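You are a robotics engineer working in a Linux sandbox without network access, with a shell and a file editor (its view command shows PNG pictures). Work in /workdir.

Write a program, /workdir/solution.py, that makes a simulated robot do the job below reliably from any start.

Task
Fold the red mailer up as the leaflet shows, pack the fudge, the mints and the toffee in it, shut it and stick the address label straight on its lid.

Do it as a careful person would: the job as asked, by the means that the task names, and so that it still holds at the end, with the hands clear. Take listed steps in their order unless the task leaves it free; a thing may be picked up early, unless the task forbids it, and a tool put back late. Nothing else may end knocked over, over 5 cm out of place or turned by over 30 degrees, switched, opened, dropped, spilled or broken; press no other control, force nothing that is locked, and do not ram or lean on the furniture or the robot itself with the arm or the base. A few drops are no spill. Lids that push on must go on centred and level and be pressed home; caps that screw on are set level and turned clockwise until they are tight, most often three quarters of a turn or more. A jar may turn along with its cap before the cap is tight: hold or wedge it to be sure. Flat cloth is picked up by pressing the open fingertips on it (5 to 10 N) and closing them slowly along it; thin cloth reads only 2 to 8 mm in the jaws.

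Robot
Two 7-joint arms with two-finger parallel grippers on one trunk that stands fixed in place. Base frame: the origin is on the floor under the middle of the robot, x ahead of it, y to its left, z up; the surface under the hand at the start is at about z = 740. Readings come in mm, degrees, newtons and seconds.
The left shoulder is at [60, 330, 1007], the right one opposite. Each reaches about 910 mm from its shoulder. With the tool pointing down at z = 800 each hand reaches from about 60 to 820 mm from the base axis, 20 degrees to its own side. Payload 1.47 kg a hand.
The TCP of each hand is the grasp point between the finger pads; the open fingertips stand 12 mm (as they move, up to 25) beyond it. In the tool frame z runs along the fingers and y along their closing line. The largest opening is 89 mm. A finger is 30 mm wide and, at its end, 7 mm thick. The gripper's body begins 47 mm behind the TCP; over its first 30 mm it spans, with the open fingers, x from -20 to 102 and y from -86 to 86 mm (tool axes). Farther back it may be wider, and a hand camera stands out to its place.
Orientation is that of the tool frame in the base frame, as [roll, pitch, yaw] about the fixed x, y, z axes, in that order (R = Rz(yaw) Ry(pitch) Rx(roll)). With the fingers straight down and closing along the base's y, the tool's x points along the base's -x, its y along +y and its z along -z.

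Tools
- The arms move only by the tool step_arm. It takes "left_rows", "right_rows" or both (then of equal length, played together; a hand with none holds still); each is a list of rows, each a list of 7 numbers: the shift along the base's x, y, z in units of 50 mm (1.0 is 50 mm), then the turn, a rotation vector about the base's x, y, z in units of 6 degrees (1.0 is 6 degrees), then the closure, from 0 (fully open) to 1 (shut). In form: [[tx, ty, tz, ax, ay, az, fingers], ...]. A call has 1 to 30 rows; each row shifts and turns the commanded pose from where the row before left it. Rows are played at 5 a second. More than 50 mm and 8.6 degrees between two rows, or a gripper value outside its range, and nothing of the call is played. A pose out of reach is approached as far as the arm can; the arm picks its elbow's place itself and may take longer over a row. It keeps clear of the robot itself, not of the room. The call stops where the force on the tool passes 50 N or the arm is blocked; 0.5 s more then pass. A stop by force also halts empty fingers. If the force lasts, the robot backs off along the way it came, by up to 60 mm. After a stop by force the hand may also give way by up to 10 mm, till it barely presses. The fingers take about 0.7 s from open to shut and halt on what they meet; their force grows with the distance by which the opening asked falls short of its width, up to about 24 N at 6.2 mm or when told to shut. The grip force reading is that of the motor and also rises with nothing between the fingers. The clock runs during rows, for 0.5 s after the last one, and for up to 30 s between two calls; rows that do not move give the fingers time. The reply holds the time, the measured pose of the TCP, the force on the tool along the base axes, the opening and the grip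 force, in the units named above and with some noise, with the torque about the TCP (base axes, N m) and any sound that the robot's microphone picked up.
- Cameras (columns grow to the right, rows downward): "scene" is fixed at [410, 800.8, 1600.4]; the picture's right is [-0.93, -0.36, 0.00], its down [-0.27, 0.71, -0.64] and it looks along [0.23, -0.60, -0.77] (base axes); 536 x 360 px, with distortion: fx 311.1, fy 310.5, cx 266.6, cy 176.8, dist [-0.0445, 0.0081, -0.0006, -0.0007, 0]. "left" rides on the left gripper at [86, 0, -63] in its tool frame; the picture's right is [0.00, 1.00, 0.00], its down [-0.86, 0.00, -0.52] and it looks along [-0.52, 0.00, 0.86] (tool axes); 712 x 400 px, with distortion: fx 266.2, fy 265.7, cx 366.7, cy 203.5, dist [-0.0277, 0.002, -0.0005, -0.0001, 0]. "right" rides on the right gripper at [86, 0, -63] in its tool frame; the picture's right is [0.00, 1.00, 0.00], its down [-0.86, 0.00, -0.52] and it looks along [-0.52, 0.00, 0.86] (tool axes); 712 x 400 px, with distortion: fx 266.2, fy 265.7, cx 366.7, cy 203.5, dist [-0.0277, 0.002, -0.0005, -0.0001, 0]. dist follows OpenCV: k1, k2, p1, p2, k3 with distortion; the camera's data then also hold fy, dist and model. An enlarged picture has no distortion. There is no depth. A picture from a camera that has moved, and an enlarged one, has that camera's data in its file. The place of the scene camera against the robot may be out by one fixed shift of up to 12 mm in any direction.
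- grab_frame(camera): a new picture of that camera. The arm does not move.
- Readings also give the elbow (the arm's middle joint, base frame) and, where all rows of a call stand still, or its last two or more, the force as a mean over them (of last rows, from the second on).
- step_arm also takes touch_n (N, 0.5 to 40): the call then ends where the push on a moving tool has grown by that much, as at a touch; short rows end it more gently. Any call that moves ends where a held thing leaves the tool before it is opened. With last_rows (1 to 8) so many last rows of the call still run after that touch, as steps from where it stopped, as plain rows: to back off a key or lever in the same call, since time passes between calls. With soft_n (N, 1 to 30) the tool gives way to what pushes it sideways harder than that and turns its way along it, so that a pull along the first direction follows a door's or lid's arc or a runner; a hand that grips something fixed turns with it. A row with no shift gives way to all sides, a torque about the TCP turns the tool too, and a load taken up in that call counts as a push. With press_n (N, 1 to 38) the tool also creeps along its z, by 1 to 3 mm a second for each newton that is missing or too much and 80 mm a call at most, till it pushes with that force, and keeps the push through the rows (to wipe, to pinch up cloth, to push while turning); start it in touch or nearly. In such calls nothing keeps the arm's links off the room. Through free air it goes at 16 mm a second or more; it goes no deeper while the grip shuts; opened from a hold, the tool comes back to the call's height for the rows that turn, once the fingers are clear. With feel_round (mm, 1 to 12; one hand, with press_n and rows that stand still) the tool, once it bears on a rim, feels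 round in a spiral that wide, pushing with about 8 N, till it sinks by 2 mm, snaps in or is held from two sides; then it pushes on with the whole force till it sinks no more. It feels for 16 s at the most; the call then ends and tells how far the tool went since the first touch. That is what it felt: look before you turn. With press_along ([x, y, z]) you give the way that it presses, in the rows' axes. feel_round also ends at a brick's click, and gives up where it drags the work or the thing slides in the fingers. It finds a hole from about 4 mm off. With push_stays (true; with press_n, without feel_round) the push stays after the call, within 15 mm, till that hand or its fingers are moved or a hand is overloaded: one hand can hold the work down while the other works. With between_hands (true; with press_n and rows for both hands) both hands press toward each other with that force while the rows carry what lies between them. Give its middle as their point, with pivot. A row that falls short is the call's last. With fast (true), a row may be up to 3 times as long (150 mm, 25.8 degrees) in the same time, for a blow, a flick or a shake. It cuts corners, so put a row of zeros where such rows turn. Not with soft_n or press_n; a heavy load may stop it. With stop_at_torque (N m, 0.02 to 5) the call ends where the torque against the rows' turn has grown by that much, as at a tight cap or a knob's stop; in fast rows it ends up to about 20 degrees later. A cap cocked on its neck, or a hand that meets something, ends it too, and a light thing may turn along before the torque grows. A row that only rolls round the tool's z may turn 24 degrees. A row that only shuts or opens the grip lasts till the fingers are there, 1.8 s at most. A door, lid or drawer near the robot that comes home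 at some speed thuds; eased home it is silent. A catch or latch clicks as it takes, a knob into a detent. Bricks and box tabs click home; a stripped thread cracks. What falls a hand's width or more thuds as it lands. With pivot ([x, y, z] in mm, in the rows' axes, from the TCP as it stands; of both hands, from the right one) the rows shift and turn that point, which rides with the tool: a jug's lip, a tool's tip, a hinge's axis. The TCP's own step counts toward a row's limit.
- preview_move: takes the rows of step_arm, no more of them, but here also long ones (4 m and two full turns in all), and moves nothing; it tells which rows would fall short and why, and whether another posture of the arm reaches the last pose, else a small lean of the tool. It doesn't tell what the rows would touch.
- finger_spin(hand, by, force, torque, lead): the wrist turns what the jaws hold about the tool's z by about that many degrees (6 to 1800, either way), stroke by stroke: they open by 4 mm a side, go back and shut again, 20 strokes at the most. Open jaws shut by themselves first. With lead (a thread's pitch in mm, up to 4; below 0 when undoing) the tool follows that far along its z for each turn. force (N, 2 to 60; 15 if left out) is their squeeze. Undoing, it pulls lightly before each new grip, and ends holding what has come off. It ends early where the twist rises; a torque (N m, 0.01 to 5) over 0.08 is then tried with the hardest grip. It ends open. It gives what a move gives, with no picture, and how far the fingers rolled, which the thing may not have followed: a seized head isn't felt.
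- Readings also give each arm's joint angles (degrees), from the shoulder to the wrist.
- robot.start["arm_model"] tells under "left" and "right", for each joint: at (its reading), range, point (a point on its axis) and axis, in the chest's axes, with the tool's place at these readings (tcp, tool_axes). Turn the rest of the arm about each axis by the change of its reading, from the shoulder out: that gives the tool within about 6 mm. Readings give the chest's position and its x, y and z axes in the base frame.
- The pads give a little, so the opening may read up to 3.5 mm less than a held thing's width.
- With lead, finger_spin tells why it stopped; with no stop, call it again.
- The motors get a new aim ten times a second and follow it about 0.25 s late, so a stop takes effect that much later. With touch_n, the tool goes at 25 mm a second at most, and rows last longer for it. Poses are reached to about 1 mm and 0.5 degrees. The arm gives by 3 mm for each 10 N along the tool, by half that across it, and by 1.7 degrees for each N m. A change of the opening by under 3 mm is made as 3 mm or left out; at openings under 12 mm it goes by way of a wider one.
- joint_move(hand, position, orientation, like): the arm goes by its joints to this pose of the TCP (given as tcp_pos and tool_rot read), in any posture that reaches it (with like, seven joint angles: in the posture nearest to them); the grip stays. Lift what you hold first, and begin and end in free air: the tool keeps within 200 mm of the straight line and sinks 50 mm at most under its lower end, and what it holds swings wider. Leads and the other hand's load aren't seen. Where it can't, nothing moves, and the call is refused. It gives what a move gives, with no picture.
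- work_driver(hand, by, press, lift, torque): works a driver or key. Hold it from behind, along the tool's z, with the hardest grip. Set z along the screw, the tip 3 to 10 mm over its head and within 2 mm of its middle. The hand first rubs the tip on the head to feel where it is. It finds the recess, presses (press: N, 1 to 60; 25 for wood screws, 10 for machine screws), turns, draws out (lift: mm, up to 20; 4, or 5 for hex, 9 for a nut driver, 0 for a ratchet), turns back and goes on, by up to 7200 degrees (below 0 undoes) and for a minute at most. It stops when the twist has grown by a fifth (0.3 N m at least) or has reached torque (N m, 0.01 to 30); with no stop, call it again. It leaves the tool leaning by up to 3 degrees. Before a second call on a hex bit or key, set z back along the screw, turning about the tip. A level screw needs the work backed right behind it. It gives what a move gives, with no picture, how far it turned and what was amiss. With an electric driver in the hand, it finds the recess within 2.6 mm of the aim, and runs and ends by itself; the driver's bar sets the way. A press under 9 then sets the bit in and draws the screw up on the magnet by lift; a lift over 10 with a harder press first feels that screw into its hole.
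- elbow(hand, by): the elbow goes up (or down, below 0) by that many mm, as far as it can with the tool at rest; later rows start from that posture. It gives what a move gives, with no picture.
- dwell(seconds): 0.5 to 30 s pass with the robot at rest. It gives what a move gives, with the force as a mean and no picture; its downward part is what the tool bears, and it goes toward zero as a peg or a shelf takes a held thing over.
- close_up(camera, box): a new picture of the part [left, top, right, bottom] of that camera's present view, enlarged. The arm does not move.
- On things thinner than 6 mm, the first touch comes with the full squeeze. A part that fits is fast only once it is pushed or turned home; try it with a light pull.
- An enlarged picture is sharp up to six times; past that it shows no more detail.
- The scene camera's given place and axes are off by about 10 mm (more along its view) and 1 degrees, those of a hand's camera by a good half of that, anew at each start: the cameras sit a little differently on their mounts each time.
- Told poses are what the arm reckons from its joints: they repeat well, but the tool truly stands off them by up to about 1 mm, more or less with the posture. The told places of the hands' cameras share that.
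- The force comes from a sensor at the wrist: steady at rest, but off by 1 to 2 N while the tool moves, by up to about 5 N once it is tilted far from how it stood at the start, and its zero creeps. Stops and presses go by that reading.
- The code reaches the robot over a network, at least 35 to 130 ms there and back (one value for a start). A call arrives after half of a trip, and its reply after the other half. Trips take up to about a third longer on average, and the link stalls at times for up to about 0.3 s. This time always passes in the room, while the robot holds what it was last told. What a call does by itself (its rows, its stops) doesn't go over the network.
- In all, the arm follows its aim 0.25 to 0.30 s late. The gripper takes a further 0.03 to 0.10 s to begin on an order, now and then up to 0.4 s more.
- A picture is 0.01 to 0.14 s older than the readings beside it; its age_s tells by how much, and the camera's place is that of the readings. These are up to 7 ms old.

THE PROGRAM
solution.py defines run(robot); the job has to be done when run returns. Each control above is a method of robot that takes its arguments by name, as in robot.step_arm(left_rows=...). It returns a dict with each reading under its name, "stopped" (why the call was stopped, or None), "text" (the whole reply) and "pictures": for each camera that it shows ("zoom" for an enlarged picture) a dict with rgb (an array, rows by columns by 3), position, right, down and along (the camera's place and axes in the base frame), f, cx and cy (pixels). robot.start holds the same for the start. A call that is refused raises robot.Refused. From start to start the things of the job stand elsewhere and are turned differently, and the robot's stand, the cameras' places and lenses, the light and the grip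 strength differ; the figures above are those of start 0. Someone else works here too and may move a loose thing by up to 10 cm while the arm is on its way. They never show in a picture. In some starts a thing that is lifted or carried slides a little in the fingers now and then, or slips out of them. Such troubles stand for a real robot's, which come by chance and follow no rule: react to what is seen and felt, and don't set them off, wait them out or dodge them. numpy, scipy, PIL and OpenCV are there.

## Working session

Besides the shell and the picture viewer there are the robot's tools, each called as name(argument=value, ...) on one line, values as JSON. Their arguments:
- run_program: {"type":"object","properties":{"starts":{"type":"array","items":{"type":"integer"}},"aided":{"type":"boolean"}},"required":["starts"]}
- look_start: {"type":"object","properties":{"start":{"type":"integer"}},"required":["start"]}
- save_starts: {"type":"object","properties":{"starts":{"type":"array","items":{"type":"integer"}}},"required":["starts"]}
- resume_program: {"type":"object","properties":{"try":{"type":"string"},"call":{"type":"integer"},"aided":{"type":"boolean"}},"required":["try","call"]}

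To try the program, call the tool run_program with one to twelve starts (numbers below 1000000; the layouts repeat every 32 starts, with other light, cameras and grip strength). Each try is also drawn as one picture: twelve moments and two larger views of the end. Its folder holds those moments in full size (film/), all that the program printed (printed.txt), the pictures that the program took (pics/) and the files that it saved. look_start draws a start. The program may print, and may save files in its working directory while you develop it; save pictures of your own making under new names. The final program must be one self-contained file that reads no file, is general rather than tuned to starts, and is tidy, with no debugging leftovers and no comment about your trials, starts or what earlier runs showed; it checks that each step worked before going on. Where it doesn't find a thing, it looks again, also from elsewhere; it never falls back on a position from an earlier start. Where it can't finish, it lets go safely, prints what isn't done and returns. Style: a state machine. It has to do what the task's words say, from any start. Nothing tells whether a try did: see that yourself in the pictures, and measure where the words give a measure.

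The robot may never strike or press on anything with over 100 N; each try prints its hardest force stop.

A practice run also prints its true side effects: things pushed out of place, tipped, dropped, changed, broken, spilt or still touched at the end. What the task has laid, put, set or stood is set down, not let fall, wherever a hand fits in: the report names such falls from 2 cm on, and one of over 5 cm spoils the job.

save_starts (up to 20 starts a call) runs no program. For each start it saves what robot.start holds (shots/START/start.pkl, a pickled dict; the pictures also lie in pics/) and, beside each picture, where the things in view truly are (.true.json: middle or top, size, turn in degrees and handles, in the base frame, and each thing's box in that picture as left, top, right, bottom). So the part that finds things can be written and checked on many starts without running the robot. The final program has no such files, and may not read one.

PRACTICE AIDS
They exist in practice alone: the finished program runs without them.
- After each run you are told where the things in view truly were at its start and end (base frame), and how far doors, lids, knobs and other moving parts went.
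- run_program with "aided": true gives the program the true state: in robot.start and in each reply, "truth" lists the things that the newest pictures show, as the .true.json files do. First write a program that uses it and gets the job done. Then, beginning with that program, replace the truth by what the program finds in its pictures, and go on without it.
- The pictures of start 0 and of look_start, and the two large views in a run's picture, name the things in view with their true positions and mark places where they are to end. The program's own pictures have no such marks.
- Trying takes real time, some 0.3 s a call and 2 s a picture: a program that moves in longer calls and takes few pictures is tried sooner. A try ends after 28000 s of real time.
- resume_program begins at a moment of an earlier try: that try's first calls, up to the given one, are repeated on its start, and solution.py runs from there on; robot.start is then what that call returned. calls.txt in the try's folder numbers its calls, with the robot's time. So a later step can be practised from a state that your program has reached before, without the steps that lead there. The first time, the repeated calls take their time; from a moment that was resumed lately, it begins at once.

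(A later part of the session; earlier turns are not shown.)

```bash
cd /workdir && ls && wc -l src/*.py && cat tail_dev.py && cat build.py
```

```text
body.py
build.py
cal.pkl
data.py
dev.py
dry.py
ed.py
exp.sh
fitctl.py
geo.py
kin.py
layouts.pkl
lib0.py
lib1.py
margins.py
margins2.py
mont.py
out.sh
paths.py
pics
reach.py
runs
shots
solution.py
src
start0
summ.py
t.py
tail_dev.py
tedge.py
tplan.py
vis.py
  140 src/a_base.py
  194 src/b_motion.py
   83 src/c_model.py
  278 src/d_sight.py
  190 src/e_paths.py
  157 src/f_plan.py
  577 src/g_job.py
 1619 total


# ================================================================== development harness
import pickle, base64, time, traceback, zlib
np.set_printoptions(suppress=True, linewidth=200, precision=1)
TN = {"front": "front wall", "back": "back wall", "lid": "lid", "flap": "tuck flap"}
for _h in HANDS:
    TN.update({f"{_h} front ear": f"{_h} front ear", f"{_h} back ear": f"{_h} back ear", f"{_h} wing": f"{_h} lid wing",
               f"{_h} outer": f"{_h} outer wall", f"{_h} top": f"{_h} wall top", f"{_h} inner": f"{_h} inner wall"})
def _short(c): return c.replace("left ", "L").replace("right ", "R").replace("front ear", "fe").replace("back ear", "be")
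class Proxy:
    def __init__(s, robot, n):
        s.r, s.n, s.start, s.Refused, s.T, s.now, s.clock = robot, n, dict(robot.start), robot.Refused, {}, {}, robot.start["clock"]
        s.log = open("log.txt", "w"); s.job = None
    def __getattr__(s, name):
        def call(**k):
            import sys
            f = sys._getframe(1); where = []
            while f:
                if f.f_code.co_name not in ("play", "move", "follow", "run", "wrapped", "<listcomp>", "<module>", "<lambda>") and "self" in f.f_locals and isinstance(f.f_locals["self"], (Cell, Hands)):
                    where.append(f"{f.f_code.co_name}:{f.f_lineno}")
                f = f.f_back
            s.n += 1
            try: r = getattr(s.r, name)(**k)
            except s.Refused as e:
                print(s.n, "REFUSED", name, e, file=s.log, flush=True); raise
            s.clock = r["clock"]
            for t in r.get("truth", []): s.T[t["name"]] = s.now[t["name"]] = t
            line = f"{s.n} {r['clock']:.0f}s {name[:5]} {' '.join(where[::-1])}"
            if name != "grab_frame":
                for h in HANDS:
                    if h + "_rows" in k or k.get("hand") == h:
                        F = s.job.frame if s.job.box else ROOM; a = Rotation.from_euler("xyz", r[h + "_tool_rot"], degrees=True).as_matrix(); g = r[h + "_finger_gap"]
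                        line += f" |{h[0]} {F.local(np.array(r[h + '_tcp_pos']) + a[:, 2] * finger_reach(min(g, 88.7))).round()} F{(F.axes.T @ np.array(r.get(h + '_mean force', r[h + '_force']))).round()} g{g:.0f}"
                notes = [l for l in r["text"].split("\n") if not l.startswith(("left_", "right_", "chest", "clock", "left joints", "right joints")) and "changed by as much" not in l and "stops so far" not in l]
                if notes: line += " NOTE " + " / ".join(x[:150] for x in notes)
            else: line += " " + k["camera"]
            print(line, file=s.log, flush=True)
            return r
        return call
_fit = fit_mailer
def fit_mailer(views, state, choices):
    out = _fit(views, state, choices); MET.append(round(out[1], 2)); FITS.append((JOB[0].robot.n, len(views), state, choices, out, dict(JOB[0].robot.now))); return out
MET, FITS, JOB = [], [], []
KEEP = ("mounts", "box", "edge", "easel", "label", "sweets", "packed", "unsure", "places", "labelled", "done", "visits")
def report(job):
    P = job.robot; o = ""
    if job.box and MET:
        b = job.box; t = P.now.get("red mailer"); o += f" met{MET} ({b['x']:.0f},{b['y']:.0f},{b['yaw']:.0f})"
        if t: o += f" err({b['x'] - t['centre'][0]:.0f},{b['y'] - t['centre'][1]:.0f},{wrap(b['yaw'] - t['yaw']):.0f})"
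        for c in CREASES:
            t = P.now.get("red mailer " + TN[c]); v = t and t["now"]
            if abs(b[c] - SHOWN.get(c, (0, 0))[0]) > 5 or (t and abs(v - SHOWN.get(c, (0, 0))[1]) > 5):
                o += f" {_short(c)}={b[c]:.0f}" + (f"/{v:.0f}" if t else ""); SHOWN[c] = (b[c], v if t else b[c])
    MET.clear(); P.now.clear(); return o
SHOWN = {}
def run(robot):
    saved = pickle.loads(zlib.decompress(base64.b64decode(RESUME))) if RESUME else None
    P = Proxy(robot, saved["n"] if saved else 0)
    if saved: P.start["arm_model"], P.start["chest position"] = saved["model"]
    job = P.job = Job(P); JOB[:] = [job]; snaps = {}
    if saved:
        for k in KEEP:
            if k in saved["job"]: setattr(job, k, saved["job"][k])
        if job.places: job.places = [Frame(*p) for p in job.places]
        job.hands.aim = {h: Pose(*p) for h, p in saved["aim"].items()}
    for name in [n for n, f in vars(Job).items() if callable(f)]:
        def wrapit(name, f):
            def wrapped(*a, **k):
                if name == "decide":
                    d = {k: getattr(job, k) for k in KEEP if hasattr(job, k)}
                    if d["places"]: d["places"] = [(p.x, p.y, p.yaw) for p in d["places"]]
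                    snaps[P.n] = pickle.dumps(dict(n=P.n, job=d, aim={h: tuple(p) for h, p in job.hands.aim.items()}, model=(P.start["arm_model"], P.start["chest position"])))
                    pickle.dump(snaps, open("snaps.pkl", "wb")); pickle.dump(FITS, open("fits.pkl", "wb"))
                    o = report(job)
                    if o: print("   ", o)
                    if STOP and STOP in job.done: return None
                elif name in STATES:
                    o = report(job)
                    if o: print("   ", o)
                    print(f"{P.n} {P.clock:.0f}s {name}")
                return f(*a, **k)
            wrapped.__name__ = name
            return wrapped
        if name == "decide" or name in STATES: setattr(job, name, wrapit(name, getattr(job, name)))
    try: job.run()
    except Exception: print(traceback.format_exc()[-900:])
    print("end", P.n, P.clock, report(job))
STATES = "survey clear_table place_blank lift_lid crease_back crease_front fold_ears fold_side pack fold_wing shut_lid stick_label recover".split()
"""build.py [final] | [stop=GOAL] [resume=RUN:CALL]"""
import sys,dev,glob,pickle,base64,zlib
a=dict(x.split('=') if '=' in x else (x,1) for x in sys.argv[1:])
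s=dev.core()
if 'final' not in a:
    R=''
    if 'resume' in a:
        r,c=a['resume'].split(':'); d=glob.glob(f'/workdir/runs/{r}*')[0]
        R=base64.b64encode(zlib.compress(pickle.load(open(d+'/snaps.pkl','rb'))[int(c)])).decode(); print(d)
    s+=open('/workdir/tail_dev.py').read()+f"STOP={a.get('stop','')!r}\nRESUME={R!r}\n"
    if 'extra' in a: s+=open(a['extra']).read()
open('/workdir/solution.py','w').write(s); compile(s,'s','exec')
```

```bash
cd /workdir && cat src/a_base.py src/b_motion.py src/c_model.py
```

```text
"""Fold a roll-end mailer, pack three sweets in it, shut it and label it.

Lengths are in mm and angles in degrees. The mailer has a frame of its own: u runs along its
length, v from the front wall to the back wall and z up from the table. Hand paths are written
for the right hand in that frame and are mirrored for the left one.
"""
import math
import re
from collections import Counter, namedtuple

import cv2
import numpy as np
from scipy.spatial.transform import Rotation

TABLE = 740.0
OPEN = 88.7
LEFT, RIGHT = HANDS = ("left", "right")
SIDE = {LEFT: -1, RIGHT: 1}
OTHER = {LEFT: RIGHT, RIGHT: LEFT}

Pose = namedtuple("Pose", "tip axes gap")


class Trouble(Exception):
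    """A step did not go as planned."""


# ------------------------------------------------------------------ geometry

def sind(angle):
    return math.sin(math.radians(angle))


def cosd(angle):
    return math.cos(math.radians(angle))


def wrap(angle, period=360):
    return (angle + period / 2) % period - period / 2


def ramp(x, xs, ys):
    return float(np.interp(x, xs, ys))


def turn(x=0.0, y=0.0, z=0.0):
    """The rotation with this rotation vector."""
    return cv2.Rodrigues(np.radians([x, y, z]))[0]


def turn_vector(rotation):
    return np.degrees(Rotation.from_matrix(rotation).as_rotvec())


def tool(camera, out=0.0, back=0.0):
    """Fingers down, the camera on the side at angle `camera`, the wrist leaning to +u and +v."""
    return turn(-back, out, 0) @ turn(z=camera) @ np.diag([1.0, -1, -1])


def at(u, v, z, axes, gap=0.0):
    """A pose, given by the point midway between the fingertips."""
    return Pose(np.array([u, v, z], float), axes, gap)


def shifted(pose, u=0.0, v=0.0, z=0.0, gap=None):
    return Pose(pose.tip + [u, v, z], pose.axes, pose.gap if gap is None else gap)


def swung(pose, centre, rotation):
    return Pose(centre + rotation @ (pose.tip - centre), rotation @ pose.axes, pose.gap)


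def finger_reach(gap):
    """How far the fingertips stand beyond the TCP."""
    return 55 * math.sqrt(1 - ((gap - 18) / 110) ** 2) - 30.55


def tcp_of(pose):
    return pose.tip - pose.axes[:, 2] * finger_reach(pose.gap)


def lean_and_spin(axes):
    """The tool's axes as a spin about the vertical followed by a lean."""
    x, y, z = -axes[:, 2]
    lean = np.array([-y, x, 0]) * math.degrees(math.atan2(math.hypot(x, y), z)) / max(math.hypot(x, y), 1e-9)
    camera = turn(*-lean) @ axes[:, 0]
    return lean, math.degrees(math.atan2(camera[1], camera[0]))


def steps_needed(a, b, step, twist):
    (lean_a, spin_a), (lean_b, spin_b) = lean_and_spin(a.axes), lean_and_spin(b.axes)
    angle = max(np.linalg.norm(turn_vector(b.axes @ a.axes.T)),
                1.1 * math.hypot(np.linalg.norm(lean_b - lean_a), wrap(spin_b - spin_a)))
    length = max(np.linalg.norm(b.tip - a.tip), np.linalg.norm(tcp_of(b) - tcp_of(a)))
    return max(1, math.ceil(max(length / step, angle / twist) - 1e-3))


def between(a, b, count):
    """`count` even steps from pose a to pose b."""
    (lean_a, spin_a), (lean_b, spin_b) = lean_and_spin(a.axes), lean_and_spin(b.axes)
    return [Pose(a.tip + (b.tip - a.tip) * t,
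                 turn(*(lean_a + (lean_b - lean_a) * t)) @ tool(spin_a + wrap(spin_b - spin_a) * t),
                 a.gap + (b.gap - a.gap) * t) for t in np.arange(1, count + 1) / count]


def densely(poses, step=30, twist=8):
    dense = [poses[0]]
    for pose in poses[1:]:
        dense += between(dense[-1], pose, steps_needed(dense[-1], pose, step, twist))
    return dense


class Frame:
    """A place and heading on the table."""

    def __init__(self, x, y, yaw):
        self.x, self.y, self.yaw = float(x), float(y), wrap(float(yaw))
        self.origin, self.axes = np.array([x, y, TABLE], float), turn(z=yaw)

    def world(self, points):
        return self.origin + np.asarray(points, float) @ self.axes.T

    def local(self, points):
        return (np.asarray(points, float) - self.origin) @ self.axes

    def place(self, poses, side=1):
        """Poses of this frame in the base frame; side -1 mirrors them in u."""
        if not isinstance(poses, Pose):
            return [self.place(pose, side) for pose in poses]
        axes = self.axes @ np.diag([side, 1.0, 1])
        return Pose(self.origin + axes @ poses.tip, axes @ poses.axes @ np.diag([1.0, side, 1]), poses.gap)

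    def offset(self, other):
        """How far the other frame is shifted and turned from this one."""
        return math.hypot(other.x - self.x, other.y - self.y), abs(wrap(other.yaw - self.yaw))


ROOM = Frame(0, 0, -90)


# ------------------------------------------------------------------ arms

class Arm:
    """Kinematics of one arm, worked out for many postures at once."""

    def __init__(self, start, hand):
        model, chest = start["arm_model"][hand], np.array(start["chest position"])
        self.side = SIDE[hand]
        self.zero = np.array(model["at"])
        self.low, self.high = np.array(model["range"], float).T
        self.points = np.array(model["point"]) + chest
        self.axes = np.array(model["axis"]) / np.linalg.norm(model["axis"], axis=1)[:, None]
        self.cross = np.array([np.cross(np.eye(3), axis) for axis in self.axes])
        self.tcp, self.tool = np.array(model["tcp"]) + chest, np.array(model["tool_axes"]).T

    def forward(self, joints):
        """TCP, tool axes, joint points and joint axes of each posture."""
        angles = np.radians(joints - self.zero)[..., None, None]
        turns = np.eye(3) + np.sin(angles) * self.cross + (1 - np.cos(angles)) * (self.cross @ self.cross)
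        rotation, shift = np.tile(np.eye(3), (len(joints), 1, 1)), np.zeros((len(joints), 3))
        points, axes = [], []
        for k, (point, axis) in enumerate(zip(self.points, self.axes)):
            points.append(rotation @ point + shift)
            axes.append(rotation @ axis)
            rotation = rotation @ turns[:, k]
            shift = points[-1] - rotation @ point
        return rotation @ self.tcp + shift, rotation @ self.tool, np.stack(points, 1), np.stack(axes, 1)

    def step(self, joints, pose, pull=None):
        """The smallest joint step towards a pose, as the arm's own controller takes it."""
        tcp, axes, points, joint_axes = self.forward(joints)
        jacobian = np.concatenate([np.cross(joint_axes, tcp[:, None] - points), 200 * joint_axes], 2)
        error = np.hstack([tcp_of(pose) - tcp,
                           200 * Rotation.from_matrix(pose.axes @ axes.transpose(0, 2, 1)).as_rotvec()])
        rows = jacobian.transpose(0, 2, 1)
        inverse = jacobian @ np.linalg.inv(rows @ jacobian + 25 * np.eye(6))
        change = np.degrees(inverse @ error[..., None])
        if pull is not None:
            change += (np.eye(7) - inverse @ rows) @ pull[..., None]
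        change = change[..., 0] / np.maximum(1, np.abs(change).max(1) / 15)
        return np.clip(joints + change, self.low, self.high), np.linalg.norm(error, axis=1), points

    def postures(self, pose):
        """Postures for a pose, with the elbow from upright to far out and the hand rolled either way."""
        likes = np.array([[20 - 0.9 * swing, -10 + 0.3 * swing, swing, 120, 0, 60, roll]
                          for swing in (-150, -125, -105, -85, -60, -30, 0, 25) for roll in (-110, 110)], float)
        joints = likes
        for k in range(45):
            joints, _, _ = self.step(joints, pose, 0.3 * (likes - joints) * [1, 1, 1, 0, 0, 0, 0] if k < 35 else None)
        return joints

    def margins(self, joints, poses):
        """For each posture, how far it keeps from any limit while the tool follows the poses."""
        worst = np.full(len(joints), 30.0)
        for pose in densely(poses, 35, 7):
            for _ in range(3):
                joints, error, points = self.step(joints, pose)
            elbow = points[:, 3]
            worst = np.min([worst, (joints - self.low).min(1), (self.high - joints).min(1),
                            2 * (175 - joints[:, 3]), joints[:, 3] - 25, 12 + np.abs(joints[:, 5]), 40 - 30 * error,
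                            (-self.side * elbow[:, 1] - 110) / 3, (elbow[:, 2] - TABLE - 170) / 3], 0)
        return worst


def home_pose(hand, like, spin=0):
    """A pose in free air on the hand's own side, spun about as the given one."""
    return Pose(np.array([390, -260 * SIDE[hand], TABLE + 320]), tool(lean_and_spin(like.axes)[1] + spin), like.gap)


def over(start, end, high):
    """The way up to this height above the table, across and down again."""
    return [shifted(pose, z=max(0, TABLE + high - pose.tip[2])) for pose in (start, end)] + [end]


class Hands:
    """Moves both hands through poses and keeps track of what was commanded."""

    def __init__(self, robot):
        self.robot, self.reading = robot, robot.start
        self.arms = {hand: Arm(robot.start, hand) for hand in HANDS}
        self.aim = {hand: self.measured(hand) for hand in HANDS}
        self.heard = ""

    def gap(self, hand):
        return min(OPEN, max(0.0, self.reading[hand + "_finger_gap"]))

    def force(self, hand):
        return np.array(self.reading.get(hand + "_mean force", self.reading[hand + "_force"]), float)

    def joints(self, hand):
        return np.array([self.reading[hand + "_joint angles"]], float)

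    def measured(self, hand, gap=None):
        axes = Rotation.from_euler("xyz", self.reading[hand + "_tool_rot"], degrees=True).as_matrix()
        gap = self.gap(hand) if gap is None else gap
        return Pose(np.array(self.reading[hand + "_tcp_pos"]) + axes[:, 2] * finger_reach(gap), axes, gap)

    def resync(self, hand):
        """Take the aim from the readings, allowing for how the arm gives under load."""
        pose = self.measured(hand, self.aim[hand].gap)
        load = pose.axes.T @ self.force(hand)
        give = pose.axes @ (load * [0.15, 0.15, 0.33]) if np.linalg.norm(load) > 2.5 else 0
        self.aim[hand] = pose._replace(tip=pose.tip - give)

    def move(self, ways, step=45, twist=8.4, wait=0, carrying=False, **options):
        """Take each hand through its poses, in step with the other.

        True if a touch, or the loss of what is carried, ended the move early.
        """
        ways = {hand: [way] if isinstance(way, Pose) else list(way) for hand, way in ways.items()}
        paths = {hand: [] for hand in ways}
        for k in range(max(map(len, ways.values()))):
            legs = {hand: ((paths[hand] or [self.aim[hand]])[-1], way[min(k, len(way) - 1)])
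                    for hand, way in ways.items()}
            count = max(steps_needed(*leg, step, twist) for leg in legs.values())
            for hand, leg in legs.items():
                paths[hand] += between(*leg, count)
        paths = {hand: path + path[-1:] * wait for hand, path in paths.items()}
        while any(paths.values()):
            done, touched = self.play({hand: path[:30] for hand, path in paths.items()}, options)
            if touched or carrying and "left the tool" in self.reading["text"]:
                return True
            paths = {hand: path[done:] for hand, path in paths.items()}
        return False

    def play(self, paths, options):
        """One call of step_arm. Tells how many of the poses are behind it and whether a touch ended it."""
        rows = {hand + "_rows": [[*((tcp_of(b) - tcp_of(a)) / 50).tolist(),
                                  *(turn_vector(b.axes @ a.axes.T) / 6).tolist(),
                                  min(1.0, max(0.0, 1 - float(b.gap) / OPEN))]
                                 for a, b in zip([self.aim[hand]] + path, path)] for hand, path in paths.items()}
        self.reading = self.robot.step_arm(**rows, **options)
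        text, stopped = self.reading["text"], self.reading["stopped"]
        self.heard += " ".join(re.findall(r"heard: (.*)", text))
        row = re.search(r"stopped in row (\d+)", text)
        count = len(next(iter(paths.values())))
        done = min(count, int(row.group(1))) if row else count
        short = re.search(r"short by ([\d.]+) mm and ([\d.]+) deg", text)
        for hand, path in paths.items():
            self.aim[hand] = path[done - 1]
            if stopped or short or "press_n" in options:
                self.resync(hand)
        if short and max(map(float, short.groups())) > 4:
            raise Trouble("a pose is out of reach")
        if not stopped or "left the tool" in text:
            return done, False
        if "touch_n" in options:
            return done, True
        raise Trouble("an arm was stopped: " + str(stopped))

    def by(self, hand, x=0.0, y=0.0, z=0.0, gap=None):
        return shifted(self.aim[hand], x, y, z, gap)

    def jaws(self, hand, gap, wait=1):
        self.move({hand: self.by(hand, gap=gap)}, wait=wait)

    def press(self, hand, force, stay=False, rows=6):
        """Push straight down; with `stay` the push lasts until that hand moves again."""
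        self.move({hand: self.aim[hand]}, wait=rows, press_n=force, press_along=[0, 0, -1],
                  **({"push_stays": True} if stay else {}))

    def ease(self, hand, poses):
        """How far the arm keeps from its limits along the poses, in the posture that suits them best."""
        arm, home = self.arms[hand], home_pose(hand, poses[0])
        return arm.margins(arm.postures(home), [home] + over(home, poses[0], 130) + poses).max()

    def bring(self, plans, high=130):
        """Lift each hand to this height and take it to the first of its poses, in a posture fit for them all."""
        ways = {}
        for hand, poses in plans.items():
            arm, way = self.arms[hand], over(self.aim[hand], poses[0], high)
            margin = arm.margins(self.joints(hand), [self.aim[hand]] + way + poses)[0]
            if margin < 8:
                home = home_pose(hand, poses[0])._replace(gap=self.aim[hand].gap)
                joints = arm.postures(home)
                margins = arm.margins(joints, [home] + over(home, poses[0], high) + poses)
                if margins.max() > margin + 2:
                    self.move({hand: max(([way[0], home_pose(hand, self.aim[hand], spin)] for spin in (0, 35, -35)),
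                                         key=lambda out: min(8, arm.margins(self.joints(hand), out)[0]))})
                    self.repose(hand, home, joints[margins.argmax()])
                    way = over(home, poses[0], high)
            ways[hand] = way
        self.move(ways)

    def repose(self, hand, pose, joints):
        self.reading = self.robot.joint_move(
            hand=hand, position=tcp_of(pose).tolist(), like=joints.tolist(),
            orientation=Rotation.from_matrix(pose.axes).as_euler("xyz", degrees=True).tolist())
        self.aim[hand] = pose
        self.resync(hand)
        if self.reading["stopped"]:
            raise Trouble("an arm was stopped: " + str(self.reading["stopped"]))


# ------------------------------------------------------------------ shapes of the things

CARD = 2.7
SWEETS = {"fudge": np.array([90, 50, 19]), "mints": np.array([75, 48, 18]), "toffee": np.array([90, 48, 19])}
LABEL, LABEL_HEIGHT, STAND = (64, 92), 70.0, np.array([92, 104, 72])

Face = namedtuple("Face", "rim skin")


def outline(corners, mirrored=True):
    """Points a few mm apart round a polygon; of a mirrored one only a half is given."""
    corners = np.array(corners + ([(-a, b) for a, b in corners[::-1]] if mirrored else []), float)
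    return np.vstack([np.linspace(a, b, max(1, int(np.linalg.norm(b - a) / 6)), endpoint=False)
                      for a, b in zip(corners, np.roll(corners, -1, 0))])


# Each panel's outline is given along its crease and away from it.
OUTLINES = {
    "base": outline([(103.2, -59), (103.2, 59)]),
    "front": outline([(99.8, 0), (99.8, 57.8), (11.5, 57.8), (8, 51), (3, 47.8)]),
    "back": outline([(99.8, 0), (99.8, 58.3)]),
    "lid": outline([(91.5, 0), (91.5, 114.3)]),
    "flap": outline([(87, 0), (87, 33), (83, 43), (75, 49.5), (66, 51.5)]),
    "ear": outline([(3, 0), (56, 0), (53.5, 31), (40, 54.7), (3, 54.7)], False),
    "wing": outline([(1.5, 0), (8, 16), (17, 26.5), (27.5, 35.3), (52, 48.7), (91, 48.7), (108, 0)], False),
    "outer": outline([(60, 0), (60, 58)]),
    "top": outline([(56.5, 0), (56.5, 6.8)]),
    "inner": outline([(55.8, 0), (53, 56.3)]),
}
CREASES = ["front", "back", "lid", "flap"] + [f"{hand} {part}" for hand in HANDS for part in (
    "front ear", "back ear", "wing", "outer", "top", "inner")]


def side_wall(hand, outer, top, inner):
    return {f"{hand} outer": outer, f"{hand} top": top, f"{hand} inner": inner}


def frame_of(state):
    return Frame(state["x"], state["y"], state["yaw"])


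def mailer_faces(state):
    """The mailer's panels, for its place and the angles of its creases."""
    frame, faces = frame_of(state), []
    length, depth, up = frame.axes.T

    def panel(crease, kind, origin, along, away, normal):
        c, s = cosd(state.get(crease, 0)), sind(state.get(crease, 0))
        away, normal = c * away + s * normal, c * normal - s * away
        faces.append(Face(origin + OUTLINES[kind] @ [along, away], normal * CARD / 2))
        return origin, away, normal

    middle = frame.origin + up * CARD / 2
    panel("base", "base", middle, length, depth, up)
    front = panel("front", "front", middle - 59 * depth, length, -depth, up)
    back = panel("back", "back", middle + 59 * depth, length, depth, up)
    lid = panel("lid", "lid", back[0] + 58.3 * back[1], length, *back[1:])
    panel("flap", "flap", lid[0] + 114.3 * lid[1], length, *lid[1:])
    for hand in HANDS:
        out = SIDE[hand] * length
        for part, kind, (origin, away, normal), half in (
                ("front ear", "ear", front, 99.8), ("back ear", "ear", back, 99.8), ("wing", "wing", lid, 91.5)):
            panel(f"{hand} {part}", kind, origin + half * out, away, out, normal)
        link = middle, out, up
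        for kind, width in (("outer", 103.2), ("top", 58), ("inner", 6.8)):
            link = panel(f"{hand} {kind}", kind, link[0] + width * link[1], depth, *link[1:])
    return faces


def block_faces(state, size):
    """The faces of a block that stands on the table."""
    frame = frame_of(state)
    low = np.array([(-1, -1, 0), (1, -1, 0), (1, 1, 0), (-1, 1, 0)]) * size / 2
    high = low + [0, 0, size[2]]
    sides = [[low[k - 1], low[k], high[k], high[k - 1]] for k in range(4)]
    return [Face(frame.world(rim), np.zeros(3)) for rim in [high] + sides]


def label_faces(state):
    rim = outline([(LABEL[0] / 2, -LABEL[1] / 2), (LABEL[0] / 2, LABEL[1] / 2)])
    return [Face(frame_of(state).world(np.c_[rim, np.full(len(rim), state["z"])]), np.zeros(3))]
```

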